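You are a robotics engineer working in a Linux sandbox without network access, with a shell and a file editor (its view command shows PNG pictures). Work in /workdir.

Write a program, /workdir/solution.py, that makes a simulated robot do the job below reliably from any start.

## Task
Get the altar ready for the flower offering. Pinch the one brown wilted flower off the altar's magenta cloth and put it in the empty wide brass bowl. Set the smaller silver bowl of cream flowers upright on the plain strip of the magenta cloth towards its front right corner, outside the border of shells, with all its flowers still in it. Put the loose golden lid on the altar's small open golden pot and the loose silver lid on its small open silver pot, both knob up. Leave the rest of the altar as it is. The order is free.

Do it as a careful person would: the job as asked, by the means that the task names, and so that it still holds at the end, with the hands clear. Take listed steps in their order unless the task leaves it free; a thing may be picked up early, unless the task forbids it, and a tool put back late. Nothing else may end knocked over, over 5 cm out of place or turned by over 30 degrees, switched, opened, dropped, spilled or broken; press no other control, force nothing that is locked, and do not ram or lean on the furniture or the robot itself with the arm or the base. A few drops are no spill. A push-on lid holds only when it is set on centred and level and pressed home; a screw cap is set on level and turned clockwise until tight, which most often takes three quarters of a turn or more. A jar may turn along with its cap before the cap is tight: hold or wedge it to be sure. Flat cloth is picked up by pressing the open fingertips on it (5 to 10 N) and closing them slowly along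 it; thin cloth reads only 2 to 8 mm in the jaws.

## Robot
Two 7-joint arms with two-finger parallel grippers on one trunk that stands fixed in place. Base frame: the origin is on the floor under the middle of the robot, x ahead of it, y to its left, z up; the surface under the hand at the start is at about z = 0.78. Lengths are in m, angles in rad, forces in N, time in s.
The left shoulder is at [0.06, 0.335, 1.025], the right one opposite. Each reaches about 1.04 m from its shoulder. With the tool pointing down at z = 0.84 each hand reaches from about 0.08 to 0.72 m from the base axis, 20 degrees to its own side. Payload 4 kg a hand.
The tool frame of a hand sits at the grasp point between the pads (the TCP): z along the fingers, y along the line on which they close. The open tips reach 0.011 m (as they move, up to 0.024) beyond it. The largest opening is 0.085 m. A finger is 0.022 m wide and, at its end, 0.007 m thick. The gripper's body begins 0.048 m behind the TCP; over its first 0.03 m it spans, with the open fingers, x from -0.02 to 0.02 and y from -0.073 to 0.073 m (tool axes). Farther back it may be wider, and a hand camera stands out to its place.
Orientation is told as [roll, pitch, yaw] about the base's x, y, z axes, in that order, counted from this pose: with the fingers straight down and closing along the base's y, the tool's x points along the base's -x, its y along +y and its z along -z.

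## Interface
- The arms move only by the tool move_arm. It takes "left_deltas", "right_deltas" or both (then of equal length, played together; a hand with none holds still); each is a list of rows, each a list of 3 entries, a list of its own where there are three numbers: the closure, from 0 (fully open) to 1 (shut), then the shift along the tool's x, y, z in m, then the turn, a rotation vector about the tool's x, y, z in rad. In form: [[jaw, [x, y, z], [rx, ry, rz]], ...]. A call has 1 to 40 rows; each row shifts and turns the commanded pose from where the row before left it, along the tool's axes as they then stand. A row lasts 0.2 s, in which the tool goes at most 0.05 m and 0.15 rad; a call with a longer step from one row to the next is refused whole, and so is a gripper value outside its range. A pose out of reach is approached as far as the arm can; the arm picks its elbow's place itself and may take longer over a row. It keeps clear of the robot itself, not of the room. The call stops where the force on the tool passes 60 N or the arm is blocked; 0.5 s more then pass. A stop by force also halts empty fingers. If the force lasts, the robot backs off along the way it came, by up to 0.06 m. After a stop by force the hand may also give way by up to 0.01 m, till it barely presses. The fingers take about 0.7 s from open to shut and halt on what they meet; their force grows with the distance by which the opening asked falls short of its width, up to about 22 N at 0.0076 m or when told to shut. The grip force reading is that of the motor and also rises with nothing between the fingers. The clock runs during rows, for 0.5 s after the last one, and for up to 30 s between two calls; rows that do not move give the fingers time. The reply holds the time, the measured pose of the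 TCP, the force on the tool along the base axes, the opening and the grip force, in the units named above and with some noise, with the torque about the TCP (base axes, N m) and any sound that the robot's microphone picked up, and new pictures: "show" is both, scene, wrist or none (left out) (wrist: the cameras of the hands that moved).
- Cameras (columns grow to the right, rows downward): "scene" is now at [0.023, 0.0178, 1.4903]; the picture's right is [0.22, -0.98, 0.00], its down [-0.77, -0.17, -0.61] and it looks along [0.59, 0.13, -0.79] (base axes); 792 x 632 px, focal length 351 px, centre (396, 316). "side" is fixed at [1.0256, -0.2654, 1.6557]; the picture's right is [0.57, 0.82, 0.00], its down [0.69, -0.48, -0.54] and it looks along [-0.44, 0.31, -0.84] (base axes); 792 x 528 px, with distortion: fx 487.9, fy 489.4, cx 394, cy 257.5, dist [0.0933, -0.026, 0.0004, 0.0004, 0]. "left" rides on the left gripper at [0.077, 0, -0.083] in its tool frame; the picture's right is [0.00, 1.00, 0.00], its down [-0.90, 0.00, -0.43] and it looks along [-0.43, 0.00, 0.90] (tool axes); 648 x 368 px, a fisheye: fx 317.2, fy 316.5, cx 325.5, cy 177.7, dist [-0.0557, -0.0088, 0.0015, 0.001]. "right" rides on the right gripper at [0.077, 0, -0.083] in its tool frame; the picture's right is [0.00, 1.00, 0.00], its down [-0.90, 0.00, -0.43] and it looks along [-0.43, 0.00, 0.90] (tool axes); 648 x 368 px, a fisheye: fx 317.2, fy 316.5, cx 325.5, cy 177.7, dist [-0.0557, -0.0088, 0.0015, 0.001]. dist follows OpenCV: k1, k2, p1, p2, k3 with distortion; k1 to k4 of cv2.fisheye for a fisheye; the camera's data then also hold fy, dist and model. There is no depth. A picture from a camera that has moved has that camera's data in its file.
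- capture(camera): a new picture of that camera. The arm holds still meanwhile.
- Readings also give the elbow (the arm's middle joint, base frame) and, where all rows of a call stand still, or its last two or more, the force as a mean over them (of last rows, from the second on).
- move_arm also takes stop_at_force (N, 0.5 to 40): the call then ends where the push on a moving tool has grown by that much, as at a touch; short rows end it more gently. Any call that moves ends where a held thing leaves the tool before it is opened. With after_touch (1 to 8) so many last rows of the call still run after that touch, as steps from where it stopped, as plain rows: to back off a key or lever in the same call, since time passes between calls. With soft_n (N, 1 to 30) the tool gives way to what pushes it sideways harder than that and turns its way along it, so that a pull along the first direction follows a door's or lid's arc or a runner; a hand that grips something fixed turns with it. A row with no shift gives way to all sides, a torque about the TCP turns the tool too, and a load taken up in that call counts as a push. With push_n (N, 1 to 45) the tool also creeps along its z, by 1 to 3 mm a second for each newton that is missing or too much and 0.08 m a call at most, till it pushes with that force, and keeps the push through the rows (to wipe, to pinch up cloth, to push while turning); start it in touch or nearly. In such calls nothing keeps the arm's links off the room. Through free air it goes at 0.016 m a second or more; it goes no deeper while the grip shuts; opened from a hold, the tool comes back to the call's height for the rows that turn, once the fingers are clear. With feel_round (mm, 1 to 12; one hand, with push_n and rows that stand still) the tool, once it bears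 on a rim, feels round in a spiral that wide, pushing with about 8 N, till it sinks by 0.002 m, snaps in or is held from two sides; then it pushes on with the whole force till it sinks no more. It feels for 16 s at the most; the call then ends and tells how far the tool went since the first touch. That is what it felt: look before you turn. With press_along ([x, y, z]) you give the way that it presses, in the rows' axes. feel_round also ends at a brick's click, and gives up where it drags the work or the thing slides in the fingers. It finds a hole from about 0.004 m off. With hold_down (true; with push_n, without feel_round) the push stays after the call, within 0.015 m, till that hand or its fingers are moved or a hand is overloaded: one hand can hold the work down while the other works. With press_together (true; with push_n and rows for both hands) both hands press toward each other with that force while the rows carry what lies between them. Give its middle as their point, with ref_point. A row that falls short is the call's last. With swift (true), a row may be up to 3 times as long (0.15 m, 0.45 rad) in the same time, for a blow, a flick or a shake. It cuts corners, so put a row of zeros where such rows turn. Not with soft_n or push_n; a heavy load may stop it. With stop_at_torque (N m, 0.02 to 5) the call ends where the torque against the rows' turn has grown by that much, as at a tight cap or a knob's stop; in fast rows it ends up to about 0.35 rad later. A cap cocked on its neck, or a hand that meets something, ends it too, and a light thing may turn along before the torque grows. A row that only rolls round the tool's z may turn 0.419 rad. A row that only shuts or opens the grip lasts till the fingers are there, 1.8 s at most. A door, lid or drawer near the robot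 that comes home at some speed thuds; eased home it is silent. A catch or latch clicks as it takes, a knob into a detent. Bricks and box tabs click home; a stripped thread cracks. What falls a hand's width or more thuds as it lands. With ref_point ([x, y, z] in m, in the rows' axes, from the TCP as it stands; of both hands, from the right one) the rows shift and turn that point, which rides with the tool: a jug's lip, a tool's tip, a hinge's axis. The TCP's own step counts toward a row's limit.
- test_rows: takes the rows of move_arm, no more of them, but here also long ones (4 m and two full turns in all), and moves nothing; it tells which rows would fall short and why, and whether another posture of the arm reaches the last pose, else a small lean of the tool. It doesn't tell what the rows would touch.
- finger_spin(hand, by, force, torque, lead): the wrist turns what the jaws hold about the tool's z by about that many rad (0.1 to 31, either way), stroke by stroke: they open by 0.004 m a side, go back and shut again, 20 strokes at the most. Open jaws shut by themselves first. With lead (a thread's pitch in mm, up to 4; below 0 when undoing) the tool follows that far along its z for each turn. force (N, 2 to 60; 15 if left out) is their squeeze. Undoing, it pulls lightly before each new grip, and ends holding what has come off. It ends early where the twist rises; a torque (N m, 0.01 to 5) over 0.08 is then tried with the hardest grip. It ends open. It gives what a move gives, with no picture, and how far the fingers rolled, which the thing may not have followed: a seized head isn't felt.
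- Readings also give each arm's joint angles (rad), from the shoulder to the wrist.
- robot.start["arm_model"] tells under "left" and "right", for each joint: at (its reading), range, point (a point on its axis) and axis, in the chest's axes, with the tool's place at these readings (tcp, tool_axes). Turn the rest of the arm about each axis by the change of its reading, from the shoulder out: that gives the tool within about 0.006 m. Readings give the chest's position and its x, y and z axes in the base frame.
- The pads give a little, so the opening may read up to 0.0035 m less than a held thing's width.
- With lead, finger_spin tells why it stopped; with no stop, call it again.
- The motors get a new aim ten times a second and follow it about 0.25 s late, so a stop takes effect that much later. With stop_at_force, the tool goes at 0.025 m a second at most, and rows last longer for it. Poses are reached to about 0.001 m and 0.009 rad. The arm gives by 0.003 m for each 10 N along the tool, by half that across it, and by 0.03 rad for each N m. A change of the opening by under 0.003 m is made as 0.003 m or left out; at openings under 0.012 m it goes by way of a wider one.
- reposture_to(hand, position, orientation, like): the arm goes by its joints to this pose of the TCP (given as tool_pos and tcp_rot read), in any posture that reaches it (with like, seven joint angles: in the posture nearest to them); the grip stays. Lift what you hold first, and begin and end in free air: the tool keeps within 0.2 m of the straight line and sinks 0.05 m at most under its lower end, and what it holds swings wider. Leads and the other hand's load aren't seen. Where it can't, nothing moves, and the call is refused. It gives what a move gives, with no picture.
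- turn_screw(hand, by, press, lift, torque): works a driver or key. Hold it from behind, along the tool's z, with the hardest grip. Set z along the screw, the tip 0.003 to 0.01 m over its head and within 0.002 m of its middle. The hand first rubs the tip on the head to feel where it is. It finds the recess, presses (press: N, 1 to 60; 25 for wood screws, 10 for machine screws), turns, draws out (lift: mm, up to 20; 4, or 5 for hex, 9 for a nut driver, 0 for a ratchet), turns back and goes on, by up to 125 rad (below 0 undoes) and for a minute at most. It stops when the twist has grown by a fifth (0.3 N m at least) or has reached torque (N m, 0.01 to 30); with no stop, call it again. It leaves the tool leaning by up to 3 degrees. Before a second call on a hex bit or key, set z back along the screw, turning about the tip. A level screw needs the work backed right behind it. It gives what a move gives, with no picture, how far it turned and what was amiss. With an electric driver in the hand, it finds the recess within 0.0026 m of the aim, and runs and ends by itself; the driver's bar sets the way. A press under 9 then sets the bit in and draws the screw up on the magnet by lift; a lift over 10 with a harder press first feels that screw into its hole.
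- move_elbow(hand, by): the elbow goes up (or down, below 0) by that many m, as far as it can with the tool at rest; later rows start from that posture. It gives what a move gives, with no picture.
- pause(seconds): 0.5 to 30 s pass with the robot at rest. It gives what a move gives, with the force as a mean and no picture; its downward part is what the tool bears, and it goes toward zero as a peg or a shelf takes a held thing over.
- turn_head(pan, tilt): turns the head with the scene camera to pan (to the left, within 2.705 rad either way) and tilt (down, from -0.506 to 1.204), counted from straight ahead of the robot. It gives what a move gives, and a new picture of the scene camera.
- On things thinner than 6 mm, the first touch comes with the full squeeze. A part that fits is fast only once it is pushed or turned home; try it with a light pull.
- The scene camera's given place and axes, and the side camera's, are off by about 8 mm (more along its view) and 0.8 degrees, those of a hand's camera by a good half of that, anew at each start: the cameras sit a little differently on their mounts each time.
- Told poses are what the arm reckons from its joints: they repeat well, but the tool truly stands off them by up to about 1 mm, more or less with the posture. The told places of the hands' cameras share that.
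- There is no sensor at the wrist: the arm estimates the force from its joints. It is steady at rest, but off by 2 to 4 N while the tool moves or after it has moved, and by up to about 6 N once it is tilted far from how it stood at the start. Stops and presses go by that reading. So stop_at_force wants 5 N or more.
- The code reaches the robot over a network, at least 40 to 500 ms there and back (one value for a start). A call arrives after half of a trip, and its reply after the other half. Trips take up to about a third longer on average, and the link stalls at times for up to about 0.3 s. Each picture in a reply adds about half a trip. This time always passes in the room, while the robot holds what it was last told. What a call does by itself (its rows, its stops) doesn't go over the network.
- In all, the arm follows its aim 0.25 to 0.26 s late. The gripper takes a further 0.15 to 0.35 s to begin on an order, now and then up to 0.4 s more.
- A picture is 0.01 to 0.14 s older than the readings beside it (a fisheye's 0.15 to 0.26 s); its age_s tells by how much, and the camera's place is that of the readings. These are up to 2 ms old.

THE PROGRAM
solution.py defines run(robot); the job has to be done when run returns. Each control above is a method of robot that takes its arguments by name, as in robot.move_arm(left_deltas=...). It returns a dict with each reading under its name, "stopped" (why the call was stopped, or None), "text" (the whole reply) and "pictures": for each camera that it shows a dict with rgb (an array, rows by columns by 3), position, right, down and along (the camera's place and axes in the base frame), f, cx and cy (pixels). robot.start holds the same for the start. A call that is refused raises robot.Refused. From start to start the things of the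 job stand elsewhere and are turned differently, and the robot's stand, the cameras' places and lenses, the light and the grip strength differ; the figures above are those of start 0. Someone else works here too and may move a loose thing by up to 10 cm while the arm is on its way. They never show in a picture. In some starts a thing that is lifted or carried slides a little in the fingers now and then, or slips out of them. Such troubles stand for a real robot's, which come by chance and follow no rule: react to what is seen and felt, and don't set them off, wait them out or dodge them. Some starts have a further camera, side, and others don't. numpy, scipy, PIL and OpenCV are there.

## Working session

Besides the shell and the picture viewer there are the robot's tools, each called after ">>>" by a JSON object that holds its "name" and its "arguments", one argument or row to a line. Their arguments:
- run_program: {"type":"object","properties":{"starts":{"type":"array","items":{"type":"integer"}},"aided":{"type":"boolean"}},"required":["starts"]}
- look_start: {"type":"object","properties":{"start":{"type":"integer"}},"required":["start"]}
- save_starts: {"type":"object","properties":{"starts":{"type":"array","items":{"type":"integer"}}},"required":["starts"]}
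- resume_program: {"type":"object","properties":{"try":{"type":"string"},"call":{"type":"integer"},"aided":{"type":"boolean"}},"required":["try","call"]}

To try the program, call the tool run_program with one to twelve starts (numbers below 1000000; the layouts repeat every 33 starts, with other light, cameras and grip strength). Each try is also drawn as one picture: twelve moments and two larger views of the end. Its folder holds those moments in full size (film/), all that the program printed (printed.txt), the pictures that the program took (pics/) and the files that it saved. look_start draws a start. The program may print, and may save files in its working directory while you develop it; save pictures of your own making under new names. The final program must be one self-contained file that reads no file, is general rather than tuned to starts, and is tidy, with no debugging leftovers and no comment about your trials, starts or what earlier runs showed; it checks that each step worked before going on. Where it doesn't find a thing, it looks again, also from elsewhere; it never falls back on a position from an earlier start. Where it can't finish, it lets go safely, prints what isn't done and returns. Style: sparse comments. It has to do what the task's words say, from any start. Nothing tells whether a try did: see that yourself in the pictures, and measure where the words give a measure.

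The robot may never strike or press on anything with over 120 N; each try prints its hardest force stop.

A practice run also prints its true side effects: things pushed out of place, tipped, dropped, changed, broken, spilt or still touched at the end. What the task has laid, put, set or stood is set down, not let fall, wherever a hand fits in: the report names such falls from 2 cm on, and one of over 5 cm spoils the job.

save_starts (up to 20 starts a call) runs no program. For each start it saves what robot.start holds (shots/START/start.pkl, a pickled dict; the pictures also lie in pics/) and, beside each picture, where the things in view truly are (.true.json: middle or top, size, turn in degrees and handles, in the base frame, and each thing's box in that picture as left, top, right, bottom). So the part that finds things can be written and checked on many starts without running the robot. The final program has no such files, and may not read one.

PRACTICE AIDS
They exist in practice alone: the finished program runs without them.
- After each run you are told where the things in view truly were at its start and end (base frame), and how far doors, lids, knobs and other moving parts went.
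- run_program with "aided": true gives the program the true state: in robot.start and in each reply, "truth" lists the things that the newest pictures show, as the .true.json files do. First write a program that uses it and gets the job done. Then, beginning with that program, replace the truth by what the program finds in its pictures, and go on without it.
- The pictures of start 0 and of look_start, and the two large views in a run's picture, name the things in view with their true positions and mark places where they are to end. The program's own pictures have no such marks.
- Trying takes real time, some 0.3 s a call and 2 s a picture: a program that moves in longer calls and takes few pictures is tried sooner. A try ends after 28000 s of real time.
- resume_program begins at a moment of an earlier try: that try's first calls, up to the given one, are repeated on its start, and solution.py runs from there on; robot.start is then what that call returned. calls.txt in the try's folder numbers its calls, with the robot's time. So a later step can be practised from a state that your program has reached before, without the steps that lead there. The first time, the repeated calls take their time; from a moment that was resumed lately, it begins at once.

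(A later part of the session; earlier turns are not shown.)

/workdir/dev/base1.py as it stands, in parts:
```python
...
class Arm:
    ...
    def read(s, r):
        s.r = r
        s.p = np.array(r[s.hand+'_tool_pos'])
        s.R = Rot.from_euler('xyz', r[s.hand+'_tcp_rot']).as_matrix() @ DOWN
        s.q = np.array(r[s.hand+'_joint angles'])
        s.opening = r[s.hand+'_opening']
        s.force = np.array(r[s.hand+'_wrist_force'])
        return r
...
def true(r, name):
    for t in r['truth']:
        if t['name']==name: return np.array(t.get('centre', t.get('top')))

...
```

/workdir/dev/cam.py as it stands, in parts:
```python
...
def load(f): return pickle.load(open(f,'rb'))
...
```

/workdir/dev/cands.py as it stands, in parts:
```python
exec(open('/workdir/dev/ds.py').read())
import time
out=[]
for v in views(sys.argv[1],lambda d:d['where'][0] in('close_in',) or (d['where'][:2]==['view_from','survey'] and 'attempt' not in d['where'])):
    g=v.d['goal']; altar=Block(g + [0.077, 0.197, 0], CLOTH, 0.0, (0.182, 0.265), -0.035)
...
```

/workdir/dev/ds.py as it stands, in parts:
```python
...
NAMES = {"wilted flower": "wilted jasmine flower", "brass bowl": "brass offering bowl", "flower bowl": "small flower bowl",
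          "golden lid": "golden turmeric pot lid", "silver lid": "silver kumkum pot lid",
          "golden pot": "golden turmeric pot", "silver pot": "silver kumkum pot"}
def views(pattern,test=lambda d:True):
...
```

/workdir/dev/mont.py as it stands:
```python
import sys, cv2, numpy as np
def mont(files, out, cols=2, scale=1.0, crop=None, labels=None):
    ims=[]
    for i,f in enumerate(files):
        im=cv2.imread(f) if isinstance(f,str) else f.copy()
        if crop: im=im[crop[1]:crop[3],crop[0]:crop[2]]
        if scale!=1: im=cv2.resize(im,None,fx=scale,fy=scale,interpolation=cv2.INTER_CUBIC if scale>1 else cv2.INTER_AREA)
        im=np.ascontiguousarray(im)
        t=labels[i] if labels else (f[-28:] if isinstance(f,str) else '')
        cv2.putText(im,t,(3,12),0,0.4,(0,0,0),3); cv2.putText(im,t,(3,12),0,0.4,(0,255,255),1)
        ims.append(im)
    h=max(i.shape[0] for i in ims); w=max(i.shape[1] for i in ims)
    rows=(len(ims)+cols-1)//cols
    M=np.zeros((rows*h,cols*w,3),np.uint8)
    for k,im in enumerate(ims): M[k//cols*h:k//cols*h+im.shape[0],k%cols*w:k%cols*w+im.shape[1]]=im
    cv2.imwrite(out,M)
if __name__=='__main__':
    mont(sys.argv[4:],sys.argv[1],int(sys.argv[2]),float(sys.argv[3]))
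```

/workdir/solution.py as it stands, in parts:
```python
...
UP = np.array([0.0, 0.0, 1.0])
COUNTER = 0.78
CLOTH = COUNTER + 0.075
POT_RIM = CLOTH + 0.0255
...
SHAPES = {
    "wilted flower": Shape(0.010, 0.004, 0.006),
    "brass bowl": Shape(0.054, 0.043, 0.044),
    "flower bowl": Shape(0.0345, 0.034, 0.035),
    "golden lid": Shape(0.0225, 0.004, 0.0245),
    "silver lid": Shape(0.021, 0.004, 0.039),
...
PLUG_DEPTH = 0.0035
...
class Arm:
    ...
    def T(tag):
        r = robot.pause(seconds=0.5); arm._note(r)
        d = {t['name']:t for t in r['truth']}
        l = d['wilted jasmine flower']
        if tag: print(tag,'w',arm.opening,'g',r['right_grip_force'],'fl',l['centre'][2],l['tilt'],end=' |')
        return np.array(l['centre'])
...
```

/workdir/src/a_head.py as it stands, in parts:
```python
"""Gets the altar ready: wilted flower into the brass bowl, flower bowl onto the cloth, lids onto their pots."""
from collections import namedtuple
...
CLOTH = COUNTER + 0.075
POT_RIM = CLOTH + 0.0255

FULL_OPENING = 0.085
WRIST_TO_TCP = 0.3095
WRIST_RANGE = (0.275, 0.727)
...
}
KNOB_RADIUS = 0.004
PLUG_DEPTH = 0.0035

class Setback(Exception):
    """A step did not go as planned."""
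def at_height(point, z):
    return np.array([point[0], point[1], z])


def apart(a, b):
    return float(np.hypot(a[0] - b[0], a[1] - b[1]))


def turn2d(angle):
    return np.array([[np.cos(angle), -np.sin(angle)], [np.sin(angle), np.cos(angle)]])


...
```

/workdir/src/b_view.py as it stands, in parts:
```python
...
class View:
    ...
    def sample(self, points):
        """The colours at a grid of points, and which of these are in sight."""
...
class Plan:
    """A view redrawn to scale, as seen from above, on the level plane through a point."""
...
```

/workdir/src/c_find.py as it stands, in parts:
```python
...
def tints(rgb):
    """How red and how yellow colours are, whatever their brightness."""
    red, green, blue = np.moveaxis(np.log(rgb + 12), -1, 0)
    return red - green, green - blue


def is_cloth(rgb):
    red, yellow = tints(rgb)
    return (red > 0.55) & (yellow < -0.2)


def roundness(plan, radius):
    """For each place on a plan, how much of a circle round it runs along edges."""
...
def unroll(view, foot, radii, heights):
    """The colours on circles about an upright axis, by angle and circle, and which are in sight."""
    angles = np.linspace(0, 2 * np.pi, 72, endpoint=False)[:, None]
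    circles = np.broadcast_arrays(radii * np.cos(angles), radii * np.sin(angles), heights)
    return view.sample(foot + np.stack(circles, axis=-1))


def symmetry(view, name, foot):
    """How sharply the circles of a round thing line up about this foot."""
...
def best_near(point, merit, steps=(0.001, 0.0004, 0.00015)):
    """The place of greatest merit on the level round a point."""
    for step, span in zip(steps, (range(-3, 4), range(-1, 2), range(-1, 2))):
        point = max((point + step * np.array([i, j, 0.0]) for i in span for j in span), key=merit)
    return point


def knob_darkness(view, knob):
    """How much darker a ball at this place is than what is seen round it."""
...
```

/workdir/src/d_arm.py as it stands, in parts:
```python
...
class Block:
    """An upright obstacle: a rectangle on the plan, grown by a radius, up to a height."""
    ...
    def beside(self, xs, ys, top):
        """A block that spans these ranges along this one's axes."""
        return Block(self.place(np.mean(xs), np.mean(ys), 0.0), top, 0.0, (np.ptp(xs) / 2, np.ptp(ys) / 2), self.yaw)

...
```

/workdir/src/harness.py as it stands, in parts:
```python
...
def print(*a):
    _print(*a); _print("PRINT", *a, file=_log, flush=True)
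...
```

```bash
cd /workdir && python3 - <<'E'
exec(open('/workdir/dev/ds.py').read())
for run in sorted(glob.glob('/workdir/runs/010_*')):
    V=list(views(run.split('/')[-1],lambda d:'cover' in d['where'] and 'survey' not in d['where']))
    K=[i for i,v in enumerate(V) if .052<v.tool[2]<.06]
    for k in K:
        v=V[k]; name=min((n for n in v.true if 'lid' in n),key=lambda n:apart(v.true[n]['centre'],v.tool[0])); pot=name.replace('lid','pot')
        P=best_near(at_height(v.d['places'][pot],CLOTH),lambda f:symmetry(V[k-2],pot,f))
        t=v.true[name]; f=best_near(at_height(t['centre'],POT_RIM-PLUG_DEPTH),lambda f:symmetry(v,name,f))
        s=''
        for h in (V[k-3],V[k-2],V[k-1]):
            z=h.tool[0][2]-(V[k-3].tool[0][2]-COUNTER)
            hf=best_near(at_height(h.true[name]['centre'],z),lambda f:symmetry(h,name,f))
            s+=str((h.tool[1].T@(hf-h.tool[0])*1000).round(1)[:2])
        if 'silver' in name:
            kn=best_near(f+.035*UP,lambda k:knob_darkness(v,k))
            s+=f' lean {((kn-f)[:2]*1000).round(1)} kd {knob_darkness(v,kn):.2f}'
        print(v.tag,name[0],'tilt',t['tilt'],'lid-pot',((f-P)[:2]*1000).round(1),'held',s)
E
```

```text
010s11v025 s tilt 5 lid-pot [-5.  -2.7] held [-11.8   0.7][-11.6   0.6][-9.3  0.4] lean [1.6 2.6] kd 0.39
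010s11v036 g tilt 0 lid-pot [-2.9 -0.4] held [-5.8  1.4][-5.7  0.9][-3.9  1.3]
010s13v025 s tilt 0 lid-pot [ 0.9 -0.7] held [-13.    2.1][-13.6   0.8][-13.5   0.7] lean [ 0.5 -0.4] kd 0.39
010s13v030 g tilt 0 lid-pot [0.5 0.4] held [-5.5  0.3][-4.9 -0.4][-1.7  1.1]
010s15v051 g tilt 0 lid-pot [0.3 0.4] held [-5.7 -1. ][-6.  -0.2][-2.   0.5]
010s2v037 s tilt 0 lid-pot [-1.8 -0.4] held [-10.5   0.3][-11.6   0.1][-10.5  -0. ] lean [0.  0.4] kd 0.39
010s2v042 g tilt 0 lid-pot [-0.4 -0.3] held [-3.6  0.3][-4.2  0.4][-3.2  1. ]
010s25v030 s tilt 6 lid-pot [-0.1 -2.3] held [-10.6   1.2][-13.5   0.3][-11.7  -0.4] lean [2.  2.3] kd 0.38
010s25v035 g tilt 0 lid-pot [-2.2 -0.8] held [-3.9  0.3][-4.6  0.3][-3.3  0.5]
010s3v043 s tilt 0 lid-pot [0.  0.1] held [-14.    0.2][-14.4   0.1][-13.2   0. ] lean [0.1 0. ] kd 0.37
010s3v048 g tilt 0 lid-pot [ 0.  -0.1] held [-5.8  0.2][-6.6  0.1][-2.6  0.4]
010s4v025 s tilt 0 lid-pot [-1.   0.5] held [-13.7   0.7][-12.6   0.7][-11.2   0.2] lean [ 0.2 -0.1] kd 0.39
010s4v036 g tilt 0 lid-pot [-0.8  0.3] held [-4.2  0.5][-3.1 -0.3][-1.4  0.8]
010s5v025 s tilt 5 lid-pot [1.6 1.6] held [-12.8   0.3][-15.4  -0.2][-14.9   0.2] lean [-2.2 -1.6] kd 0.39
010s5v030 g tilt 0 lid-pot [0.2 0.4] held [-4.8  0.4][-5.3 -0.2][-2.6  0.9]
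010s7v037 s tilt 0 lid-pot [0.8 0.7] held [-10.5   0.1][-14.1   0.1][-12.   0.] lean [-0.1 -0.2] kd 0.40
010s7v042 g tilt 0 lid-pot [0.  0.4] held [-5.  0.][-5.7 -0.2][-1.5  1.2]
010s9v025 s tilt 5 lid-pot [2.2 0.3] held [-13.5   0.6][-15.1   0.3][-15.1   0.1] lean [-2.1 -0.6] kd 0.39
010s9v030 g tilt 0 lid-pot [1.7 0.6] held [-4.8  0.2][-5.6  0.5][-0.4  1.6]
```

```bash
cd /workdir && grep -H CPU runs/010_*/log.txt | sed 's/runs.010_//;s/log.txt://' ; python3 - <<'E'
import pickle,numpy as np
C=pickle.load(open('/workdir/dev/c1.pkl','rb'))+pickle.load(open('/workdir/dev/c2.pkl','rb'))
for r in ('010s11','010s25','010s2v','010s3v'):
    print(r,[(c['tag'][-3:],c['name'][0]+c['name'].split()[1][0],round(c['hgt'],2),c['err'].round(1).tolist()) for c in C if c['ok'] and c['tag'].startswith(r) and c['seen']>.6].__repr__().replace('np.float64','').replace("'","").replace(', ',' '))
E
```

```text
start11/CPU 5.952784623 mounts [ 3.4 -3.4  2.1 -7.5  1.5 11. ] [-1.5 -4.3 -0.1 -1.   1.4 -5.6]
start13/CPU 5.660088366 mounts [  0.5   3.    9.   -1.7 -10.5  -9.2] [-4.5  0.3  2.6 -6.6 -1.1 -8.9]
start15/CPU 8.093485858 mounts [ 1.9  7.2 -6.5 -3.2  2.3 -2.2] [ 0.  -0.7 13.7  0.9 -5.8 -1.5]
start2/CPU 7.606482353 mounts [ 1.1  4.9 10.9 -3.3  0.2 -6.6] [ 0.2 -3.1 15.3  1.9 -4.8 -4.1]
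start25/CPU 6.298851533 mounts [-2.1  1.  11.7 -3.1  1.2 -2. ] [-4.9  5.  -1.1  5.3  4.7 -5.2]
start3/CPU 8.21922942 mounts [ -2.8   3.5 -13.    3.9   5.4  -3.4] [ 0.9 -5.3 -1.3 -1.1  0.4 -8.8]
start4/CPU 5.865587384 mounts [ 1.2  0.4 -4.8 -1.5  6.7  0. ] [-1.8  0.6  2.1  0.1 -9.1 -2.3]
start5/CPU 5.140290585 mounts [ 3.9 -1.7 -5.2  4.7 -0.1 -4.1] [2.4 0.8 5.8 1.1 0.7 6.1]
start7/CPU 6.120339261 mounts [ 1.2  3.9 -1.9  3.4 -9.3  1.7] [ 1.  -0.4  3.1  2.5 -2.5 -3.6]
start9/CPU 6.054497146 mounts [ 2.7 -6.1  9.4  8.4  0.1 -3.9] [  2.5   2.5 -12.3  -6.7   7.1  -0. ]
010s11 [(005 gl (0.32) [0.3 -3.3]) (006 bb (0.29) [0.4 -1.3]) (006 fb (0.3) [-0.8 -1.9]) (006 gl (0.33) [1.3 -2.9]) (007 bb (0.43) [0.8 -0.7]) (007 fb (0.44) [0.6 -1.6]) (007 gp (0.37) [0.2 -3.0]) (009 bb (0.15) [-0.1 -1.5]) (011 fb (0.14) [-0.3 -1.3]) (018 gl (0.32) [0.9 -0.7]) (018 sl (0.32) [-0.3 1.0]) (019 bb (0.28) [0.7 -1.3]) (019 gl (0.32) [0.8 -0.8]) (020 gl (0.46) [0.5 -0.3]) (020 gp (0.37) [0.5 -0.3]) (020 sp (0.37) [0.7 -0.0]) (021 sl (0.19) [0.3 -1.0]) (023 sp (0.17) [0.6 -0.6]) (026 gl (0.18) [0.8 -1.6]) (032 gl (0.18) [0.4 -0.6]) (034 gp (0.15) [0.5 -1.5])]
010s25 [(005 gl (0.33) [0.4 -1.7]) (005 sl (0.33) [-0.1 0.5]) (006 bb (0.29) [-1.0 -1.6]) (006 fb (0.3) [-0.8 -2.3]) (006 gl (0.33) [0.6 -0.8]) (007 bb (0.43) [-0.5 1.3]) (007 fb (0.44) [0.8 -0.7]) (007 gp (0.37) [1.6 -1.8]) (008 fb (0.18) [3.5 -1.9]) (009 bb (0.15) [-0.1 -1.0]) (009 gl (0.19) [1.5 -0.5]) (011 fb (0.14) [-0.7 -0.7]) (018 gl (0.31) [-1.1 0.3]) (018 sl (0.31) [-1.9 -0.1]) (019 gl (0.31) [-0.2 0.9]) (019 sl (0.31) [0.5 0.9]) (020 gl (0.45) [0.2 1.9]) (020 gp (0.36) [-0.9 -0.4]) (020 sp (0.36) [-1.6 -0.2]) (021 gl (0.18) [-3.9 2.8]) (021 sl (0.18) [-1.0 0.6]) (026 sl (0.18) [-1.5 0.8]) (028 sp (0.16) [-2.0 0.6]) (031 gl (0.17) [-0.9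 0.6]) (033 gp (0.14) [-1.6 -0.1])]
010s2v [(005 gl (0.31) [0.3 0.2]) (005 sl (0.31) [0.6 -0.0]) (006 bb (0.27) [0.4 -0.5]) (006 fb (0.28) [-0.3 -0.4]) (006 gl (0.31) [0.4 -0.3]) (006 sl (0.31) [0.1 -0.0]) (007 bb (0.41) [-0.1 0.6]) (007 fb (0.42) [0.0 -0.4]) (007 gp (0.36) [-6.6 -8.1]) (023 fb (0.13) [-0.4 -0.2]) (030 gl (0.32) [-0.4 0.1]) (030 sl (0.32) [0.1 -0.0]) (031 bb (0.28) [-3.4 7.5]) (031 gl (0.31) [0.0 -0.5]) (031 sl (0.31) [-0.0 -0.8]) (032 gl (0.45) [-1.4 -1.9]) (032 gp (0.36) [-1.0 -0.4]) (032 sp (0.36) [-1.1 -0.3]) (033 sl (0.18) [-0.4 -0.3]) (035 sp (0.16) [-0.5 -1.0]) (038 gl (0.17) [-0.1 -0.8]) (040 gp (0.15) [-0.6 -0.8])]
010s3v [(005 gl (0.33) [-2.7 0.6]) (005 sl (0.33) [-0.3 -6.1]) (006 bb (0.29) [0.3 0.7]) (006 fb (0.3) [-1.5 0.9]) (006 gl (0.33) [-1.2 0.4]) (007 bb (0.43) [-0.2 -0.1]) (007 fb (0.44) [-0.5 -0.3]) (007 gp (0.37) [-2.7 -1.6]) (023 fb (0.14) [-0.2 -0.3]) (030 sl (0.34) [-1.3 1.6]) (031 bb (0.3) [-0.4 1.5]) (031 gl (0.34) [0.2 0.3]) (031 sl (0.34) [-1.6 1.4]) (032 gl (0.48) [0.3 1.3]) (032 gp (0.38) [-0.7 1.0]) (032 sp (0.38) [-0.8 0.7]) (033 gl (0.21) [-1.8 0.7]) (033 sl (0.21) [-0.5 0.7]) (039 sl (0.21) [0.4 -0.1]) (041 sp (0.18) [-0.6 -0.3]) (044 gl (0.19) [0.1 0.6]) (046 gp (0.17) [-0.7 0.1])]
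```

```bash
cd /workdir && cat > dev/t1.py <<'E'
exec(open('/workdir/dev/ds.py').read())
EDGE={'silver lid':.0212,'golden lid':.0222,'silver pot':.0163,'golden pot':.019}
off=np.linspace(-2,2,9)/1000; wt=off*np.exp(-(off/.001)**2); wt/=abs(wt).sum()
def rim(view,name,foot,R=None):
    rgb,seen=unroll(view,foot,(R or EDGE[name])+off,SHAPES[name].rim); seen=seen.all(1)
    return np.linalg.norm((wt@np.log(rgb[seen]+20)).sum(0))/max(seen.sum(),12)
for run in sorted(glob.glob('/workdir/runs/010_*')):
    V=list(views(run.split('/')[-1],lambda d:'cover' in d['where'] and 'survey' not in d['where']))
    K=[i for i,v in enumerate(V) if .052<v.tool[2]<.06]
    for k in K:
        v=V[k]; name=min((n for n in v.true if 'lid' in n),key=lambda n:apart(v.true[n]['centre'],v.tool[0])); pot=name.replace('lid','pot')
        P=best_near(at_height(v.d['places'][pot],CLOTH),lambda f:symmetry(V[k-2],pot,f)); P2=best_near(P,lambda f:rim(V[k-2],pot,f))
        t=v.true[name]; f=best_near(at_height(t['centre'],POT_RIM-PLUG_DEPTH),lambda f:symmetry(v,name,f)); f2=best_near(f,lambda f:rim(v,name,f))
        Rs=np.arange(-1.5,1.5,.1)/1000
        s=f"R {max(EDGE[pot]+Rs,key=lambda R:rim(V[k-2],pot,P,R))*1000:.1f} {max(EDGE[name]+Rs,key=lambda R:rim(v,name,f,R))*1000:.1f} "
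        u=V[k-4]; L=best_near(at_height(u.true[name]['centre'],COUNTER),lambda f:symmetry(u,name,f)); L2=best_near(L,lambda f:rim(u,name,f))
        h=V[k-3]; s+='pre'+str((h.tool[1].T@(L-h.tool[0])*1000).round(1)[:2])
        for h in (V[k-3],V[k-2]):
            z=h.tool[0][2]-(V[k-3].tool[0][2]-COUNTER)
            hf=best_near(at_height(h.true[name]['centre'],z),lambda f:rim(h,name,f))
            s+=str((h.tool[1].T@(hf-h.tool[0])*1000).round(1)[:2])
        if 'silver' in name:
            kn=best_near(f+.035*UP,lambda k:knob_darkness(v,k))
            s+=f' lean {((kn-f2)[:2]*1000).round(1)}'
            s+=f' knob {((best_near(L+.035*UP,lambda k:knob_darkness(u,k))-L)[:2]*1000).round(1)}'
        print(v.tag[3:],name[0],t['tilt'],'d',*[((a-b)[:2]*1000).round(1) for a,b in((P2,P),(f2,f),(L2,L))],s)
E
python3 dev/t1.py | sed 's/  */ /g;s/\[ /[/g'
```

```text
s11v025 s 5 d [-0.4 0.2] [-1. -0.6] [0.9 -1.4] R 16.9 22.1 pre[-11.4 0.3][-13.3 1.2][-11.1 0.9] lean [2.6 3.2] knob [-0.3 0.5]
s11v036 g 0 d [0. 0.] [-2.2 3.6] [0.1 0.4] R 19.1 21.6 pre[-5.8 1. ][-5.5 0.4][-4.7 0.9]
s13v025 s 0 d [-0.1 0. ] [0. 0.] [0.7 -1.8] R 16.5 21.3 pre[-14.5 1.8][-16.1 0.4][-14.2 0.7] lean [0.5 -0.4] knob [1. 0.2]
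s13v030 g 0 d [0. 0.] [1.4 3.6] [0. 0.3] R 18.8 22.9 pre[-5.9 1.2][-6.4 0.9][-5.9 -0.4]
s15v051 g 0 d [0.1 0. ] [-3.5 3.6] [-0.4 -0.4] R 18.9 23.0 pre[-6.1 -1.9][-8.7 1.6][-5.8 -0.3]
s2v037 s 0 d [-0.1 0.1] [0. 0.] [0.4 -1.8] R 16.7 21.5 pre[-11.9 -0.1][-13.4 -1.1][-11.9 0.2] lean [0. 0.4] knob [-0.4 -0.3]
s2v042 g 0 d [0. 0.] [-3.4 3.3] [0. -0.3] R 19.0 22.8 pre[-4. 0.8][-4.4 0.9][-4.4 0.3]
s25v030 s 6 d [0. 0.] [-0.4 -0.3] [0.6 -2.4] R 16.4 21.7 pre[-13.8 -0.4][-13.9 0.5][-13.8 0.3] lean [2.4 2.5] knob [0.1 0.3]
s25v035 g 0 d [0. -0.2] [2.9 0. ] [0. -0.3] R 18.7 23.1 pre[-4.5 -1.2][-4. 0.1][-4.6 0.3]
s3v043 s 0 d [0. 0.] [0. 0.] [-1. 1.6] R 16.5 21.5 pre[-15.7 -0. ][-17.3 0.9][-14.2 0.1] lean [0.1 0. ] knob [1.4 -0.4]
s3v048 g 0 d [0.1 0. ] [-2.8 3.5] [-0.1 0.1] R 18.8 22.9 pre[-6.7 -0.2][-7.5 0.4][-6.5 0.1]
s4v025 s 0 d [-0.1 0.1] [0. -0.1] [0.6 -1.8] R 16.7 21.7 pre[-13.1 0.6][-15.1 0.5][-12.6 0.6] lean [0.2 0. ] knob [0.6 -0.2]
s4v036 g 0 d [0. -0.1] [-0.5 3.5] [0. 0.] R 19.0 23.2 pre[-3.6 0.6][-4. 0.5][-3.9 -0.2]
s5v025 s 5 d [0. 0.2] [0.2 -0.2] [0.9 -1.4] R 16.6 21.9 pre[-14.1 0.2][-16.4 -0.5][-14.3 -0.2] lean [-2.5 -1.4] knob [0.1 -0.1]
s5v030 g 0 d [0. 0.] [-3.2 3.6] [0. 0.] R 18.9 23.1 pre[-5. 1.2][-5.8 0.4][-4.8 -0.3]
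s7v037 s 0 d [-0.2 0.3] [0. 0.2] [1.3 -1.7] R 16.9 21.4 pre[-13.7 0.8][-15.5 0. ][-13.2 0.2] lean [-0.1 -0.3] knob [0.1 -0.3]
s7v042 g 0 d [0. 0.] [1.6 -0.2] [-0.3 -0.2] R 19.2 23.1 pre[-5.2 0.7][-7.9 1.8][-5.8 -0.2]
s9v025 s 5 d [0. 0.] [0. -0.2] [1.1 -2. ] R 16.5 21.4 pre[-15.8 1.8][-15. 0.3][-14.8 0.4] lean [-2.1 -0.4] knob [0.4 0. ]
s9v030 g 0 d [0. 0.] [0. -0.2] [0. 0.] R 18.8 22.6 pre[-5.4 1.9][-5.9 -0.6][-4.6 0.5]
```

```bash
cd /workdir && python3 - <<'E'
s=open('src/a_head.py').read()
s=s.replace('KNOB_RADIUS = 0.004\n','''# The ranges of red and yellow tint inside a thing's rim.
TINTS = {
    "brass bowl": ((0.0, 0.55), (0.45, 1.4)),
    "flower bowl": ((-0.05, 0.3), (0.06, 0.42)),
    "golden lid": ((0.0, 0.42), (0.3, 0.82)),
    "silver lid": ((-0.12, 0.24), (-0.1, 0.29)),
    "golden pot": ((0.05, 0.55), (0.78, 1.6)),
    "silver pot": ((0.55, 1.4), (-0.3, 0.3)),
}
KNOB_RADIUS = 0.004
''').replace('POT_RIM = CLOTH + 0.0255\n','POT_RIM = CLOTH + 0.0255\nALTAR_DEPTH = 0.365\nDRAPE = 0.05\n')
open('src/a_head.py','w').write(s)
s=open('src/c_find.py').read()
s+='''

def find_round(view, name, middle, reach, allowed):
    """The merit and the foot of the likeliest sighting of a round thing that stands on this level, or None."""
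    shape = SHAPES[name]
    radius = shape.inner if name.endswith("pot") else shape.radius
    plan = Plan(view, middle + shape.rim * UP, reach + shape.radius, 0.001 if radius < 0.03 else 0.0015)
    score = roundness(plan, radius) * allowed(plan.points)
    score *= np.linalg.norm(plan.points - plan.middle, axis=-1) < reach
    sightings = []
    for row, column in np.argwhere((score == ndimage.maximum_filter(score, 15)) & (score > 0.4)):
        foot, merit = at_height(plan.points[row, column], middle[2]), score[row, column]
        inside, seen_inside = unroll(view, foot, np.linspace(0.2, 0.85, 8) * radius, shape.rim)
        around, seen_around = unroll(view, foot, shape.radius + np.array([0.005, 0.008, 0.011]), shape.rim)
        if min(seen_inside.mean(), seen_around.mean()) < 0.4:
            continue
        colour = tints(np.median(inside[seen_inside], axis=0))
        if tints(np.median(around[seen_around], axis=0))[1] > 0.45:
            continue
        if not all(low < tint < high for tint, (low, high) in zip(colour, TINTS[name])):
            continue
        foot = best_near(foot, lambda place: symmetry(view, name, place))
        if name == "silver lid":
            merit += knob_darkness(view, find_knob(view, foot)) - 0.28
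        if merit > 0.6:
            sightings.append((merit, foot))
    return max(sightings, key=lambda sighting: sighting[0], default=None)


def find_knob(view, foot):
    """Where the silver lid's dark ball is."""
    return best_near(foot + (SHAPES["silver lid"].height - KNOB_RADIUS) * UP, lambda knob: knob_darkness(view, knob))


def held_foot(view, name, foot):
    """Where the foot of a held thing is in the tool's axes, going by the part of its rim that shows."""
    tcp, axes, _ = view.tool
    across = np.linspace(-2.0, 2.0, 9)
    weights = across * np.exp(-across ** 2)

    def contrast(place):
        rgb, seen = unroll(view, place, SHAPES[name].radius + 0.0003 + 0.001 * across, SHAPES[name].rim)
        spokes = rgb[seen.all(axis=1)]
        return np.sum(tints(spokes)[0] @ weights) / max(len(spokes), 16)

    place = best_near(best_near(tcp + axes @ foot, contrast, (0.002,)), contrast)
    return axes.T @ (place - tcp) if contrast(place) > 0.25 else foot


def find_flower(view, middle, reach, allowed):
    """The merit and the place of the likeliest lone flower on this level, or None."""
    plan = Plan(view, middle + SHAPES["wilted flower"].rim * UP, reach + 0.02, 0.001)
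    yellow = tints(cv2.GaussianBlur(plan.rgb, (0, 0), 0.7))[1]
    distance = np.hypot(*np.mgrid[-15:16, -15:16])
    around = cv2.dilate(cv2.GaussianBlur(yellow, (0, 0), 1.5), ((distance > 13.5) & (distance < 15)).astype(np.uint8))
    score = cv2.filter2D(yellow, -1, (distance < 9) / np.sum(distance < 9)) - around
    score *= ndimage.minimum_filter(plan.seen, 21) & allowed(plan.points)
    row, column = np.unravel_index(np.argmax(score), score.shape)
    if score[row, column] < (0.12 if middle[2] > COUNTER + 0.03 else 0.05):
        return None
    close = np.linalg.norm(plan.points - plan.points[row, column], axis=-1) < 0.0135
    petals = close & (yellow > around[row, column] + score[row, column])
    (x, y), _ = cv2.minEnclosingCircle(np.float32(1000 * plan.points[petals][:, :2]))
    return score[row, column], np.array([x / 1000, y / 1000, middle[2]])


def find_altar(view):
    """The altar's top as a block, from the outline of its cloth, or None."""
    plan = Plan(view, [0.85, 0.0, CLOTH], 0.55, 0.002)
    cloth = is_cloth(cv2.GaussianBlur(plan.rgb, (0, 0), 1)) & plan.seen
    labels, _ = ndimage.label(ndimage.binary_opening(cloth, iterations=2))
    sizes = np.bincount(labels.ravel())[1:]
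    if sizes.max(initial=0) * plan.step ** 2 < 0.03:
        return None
    cloth = labels == 1 + np.argmax(sizes)
    down, right = np.gradient(ndimage.gaussian_filter(cloth.astype(float), 4))
    yaw = np.angle(np.sum((down + 1j * right) ** 4)) / 4
    x, y = (plan.points[cloth][:, :2] @ turn2d(yaw)).T

    def edge(values, along):
        lines = np.round((along - along.min()) / 0.01).astype(int)
        return np.percentile(ndimage.maximum(values, lines, np.unique(lines)), 60)

    front, left, right = -edge(-x, y), edge(y, x), -edge(-y, x)
    front += DRAPE * max(front - view.position[0], 0.0) / (view.position[2] - CLOTH)
    if left - right < 0.4:
        return None
    return Block((0.0, 0.0), CLOTH, yaw=yaw).beside((front, front + ALTAR_DEPTH), (right, left), CLOTH)


def find_border(view, altar):
    """The square of shells, and whatever stands on the plain strips beside it, as blocks."""
    step, (deep, wide) = 0.002, altar.half
    xs, ys = np.arange(0.004 - deep, deep - 0.02, step), np.arange(0.008 - wide, wide - 0.008, step)
    rgb, seen = view.sample(np.array([[altar.place(x, y, CLOTH + 0.003) for y in ys] for x in xs]))
    covered = ~is_cloth(rgb) & seen

    def span(values, shares):
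        labels, _ = ndimage.label(ndimage.binary_closing(shares > 0.45, iterations=3))
        run = values[labels == 1 + np.argmax(np.bincount(labels, minlength=2)[1:])]
        if len(run) * step < 0.2:
            raise Setback("the border of shells is not in sight")
        return run[0] - 0.004, run[-1] + 0.004

    right, left = span(ys, covered.sum(axis=0) / np.maximum(seen.sum(axis=0), 1))
    front, _ = span(xs, covered[:, (ys > right) & (ys < left)].mean(axis=1))
    covered[:, (ys > right - 0.004) & (ys < left + 0.004)] = False
    labels, _ = ndimage.label(ndimage.binary_opening(covered, iterations=6))
    ornaments = [altar.beside(xs[rows][[0, -1]], ys[columns][[0, -1]], CLOTH + 0.072)
                 for rows, columns in ndimage.find_objects(labels)]
    return altar.beside((front, deep), (right, left), CLOTH + 0.012), ornaments


'''
open('src/c_find.py','w').write(s)
E
cat > dev/t2.py <<'E'
exec(open('/workdir/dev/ds.py').read())
def d(b,g): return ((b.place(-b.half[0],0,0)-g)[:2]*1000).round().tolist(), round(b.half[1]*1000), round(np.degrees(b.yaw),1)
for v in views('010_*',lambda d:d['hand']=='scene' or (d['where'][:2]==['view_from','survey'] and 'attempt' not in d['where'] and d['tool'][0][2]>1.1)):
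    g=v.d['goal']; a=find_altar(v); s=f"{v.tag[3:]} {d(a,g)}"
    if v.tool:
        b,o=find_border(v,a); s+=f" B {d(b,g)[:2]} O {[((x.middle-g[:2])*100).round().tolist()+(x.half*100).round(1).tolist() for x in o]}"
        f=find_flower(v,at_height(a.middle,CLOTH),.3,lambda p:(a.distance(p)<=0)&(b.distance(p)>.005))
        t=v.true.get('wilted flower')
        if f: s+=f" F {f[0]:.2f} {((f[1]-t['centre'])[:2]*1000).round(1) if t else f[1]}"
    print(s.replace('np.float64','').replace('.0,','').replace(', ',' '))
E
python3 dev/t2.py
```

```text
s11v000 ([-120 201.0] 250 (-0.2))
s11v007 ([-100 196.0] 252 (-0.6)) B ([-72 213.0] 159) O [[-2 42 2.8 2.1] [15 -1 5.3 4.4] [18 41 3.6 2.3]] F 0.53 [ 0.1 -0.5]
s11v020 ([-99 204.0] 254 (-0.8)) B ([-69 213.0] 160) O [[-1 42 3 2.9] [1 -2 3.8 2.4] [8 43 2.1 1.4] [15 -2 4.9 2.6] [18 41 3.1 2.9]]
s13v000 ([-109 203.0] 252 (-0.2))
s13v007 ([-103 197.0] 251 (-0.5)) B ([-75 214.0] 158) O [[-6 42 2.8 2.1] [8 42 2.1 1.9] [15 -0 5.1 4.4] [18 41 3.5 2.4]] F 0.54 [-2.9  1.2]
s13v020 ([-101 205.0] 254 (-1.3)) B ([-74 214.0] 160) O [[-5 42 3 3.1] [1 -2 3.8 2.5] [8 41 2.2 2.1] [15 -2 5 2.9] [18 41 3 2.9]]
s15v000 ([-121 194.0] 253 (-0.8))
s15v007 ([-100 198.0] 253 (-0.7)) B ([-71 213.0] 159) O [[-3 42 2.3 1.7] [15 -1 5 4.4] [19 42 3.6 2.4]] F 0.59 [-0.4  0.2]
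s15v032 ([-98 204.0] 256 (-1.5)) B ([-72 213.0] 162) O [[-3 42 3.1 2.5] [1 -2 3.9 2.5] [16 -2 5.2 2.9] [18 41 3.1 3.0]]
s2v000 ([-110 202.0] 256 (-0.7))
s2v007 ([-100 198.0] 253 (-0.8)) B ([-72 215.0] 160) O [[-1 42 2.2 1.7] [10 42 2.3 2.1] [15 -1 5.3 4.4] [18 41 3.5 2.3]] F 0.57 [-0.4 -0.4]
s2v032 ([-101 206.0] 255 (-1.6)) B ([-72 216.0] 160) O [[-1 42 3 2.6] [1 -1 3.9 3.2] [9 41 2.3 2.2] [15 -1 5.5 3.6] [18 41 2.8 2.9]] F 0.52 [ 0.9 -0.5]
s25v000 ([-130 197.0] 248 (0.1))
s25v007 ([-101 198.0] 253 (-1.2)) B ([-72 213.0] 159) O [[-3 42 2.9 2.4] [5 43 1.2 1.2] [15 -1 5.2 4.4] [19 41 3.6 2.4]] F 0.53 [-0.9  0.1]
s25v020 ([-102 208.0] 253 (-1.5)) B ([-74 216.0] 158) O [[-3 42 2.9 3.0] [1 -2 3.8 2.4] [5 43 2.2 2.1] [15 -2 5 2.8] [18 41 2.9 2.9]]
s3v000 ([-117 197.0] 256 (-1.3))
s3v007 ([-101 196.0] 251 (0.0)) B ([-75 214.0] 161) O [[-1 42 2 1.5] [15 -0 5.5 4.4] [18 41 3.7 2.3]] F 0.52 [-1.7  0.3]
s3v032 ([-99 209.0] 255 (-1.2)) B ([-75 216.0] 161) O [[0 43 3 2.7] [1 -2 3.9 2.5] [11 43 2.4 2.1] [15 -1 5.2 3.2] [18 41 3.7 3.0]] F 0.48 [-1.7  3.6]
s4v000 ([-125 195.0] 253 (-0.7))
s4v007 ([-101 197.0] 253 (-0.5)) B ([-72 214.0] 160) O [[-5 42 2.8 2.0] [15 -1 5.3 4.4] [18 41 3.6 2.4]] F 0.54 [0.2 1. ]
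s4v020 ([-100 205.0] 254 (-0.9)) B ([-74 213.0] 161) O [[-5 42 3.1 3.0] [1 -2 3.8 2.3] [7 43 2.2 1.8] [15 -2 5.1 2.7] [18 41 3.7 2.9]]
s5v000 ([-110 196.0] 250 (-0.9))
s5v007 ([-100 197.0] 252 (-0.4)) B ([-72 214.0] 160) O [[-0 42 2.8 1.9] [7 42 2.2 1.8] [15 -1 5.2 4.4] [18 42 3.6 2.3]] F 0.54 [0.5 1.1]
s5v020 ([-97 206.0] 255 (-1.3)) B ([-73 216.0] 162) O [[-0 42 3.1 2.9] [1 -2 3.9 2.6] [7 42 2.3 2.2] [16 -1 5.3 3.3] [19 41 4 2.9]]
s7v000 ([-105 188.0] 256 (-0.7))
s7v007 ([-101 199.0] 254 (-0.9)) B ([-72 214.0] 160) O [[-5 42 3 2.6] [4 43 1.8 1.5] [16 -1 5.1 4.5] [18 41 3.5 2.4]] F 0.50 [0.6 1.3]
s7v025 ([-100 207.0] 256 (-1.8)) B ([-74 217.0] 159) O [[-5 41 3 3.0] [1 -2 3.8 2.5] [5 42 2.2 2.2] [15 -2 5.1 2.9] [18 41 3.5 2.8]]
s9v000 ([-112 207.0] 250 (0.6))
s9v007 ([-99 201.0] 255 (-0.2)) B ([-71 219.0] 161) O [[-2 43 2.8 2.1] [16 -0 5.1 4.5] [18 42 3.5 2.4]] F 0.53 [2.6 2.7]
s9v020 ([-99 209.0] 252 (-1.1)) B ([-73 218.0] 159) O [[-2 42 3 3.0] [1 -1 3.8 2.4] [9 43 2.1 1.6] [15 -1 5 2.8] [19 41 4.1 2.9]]
```

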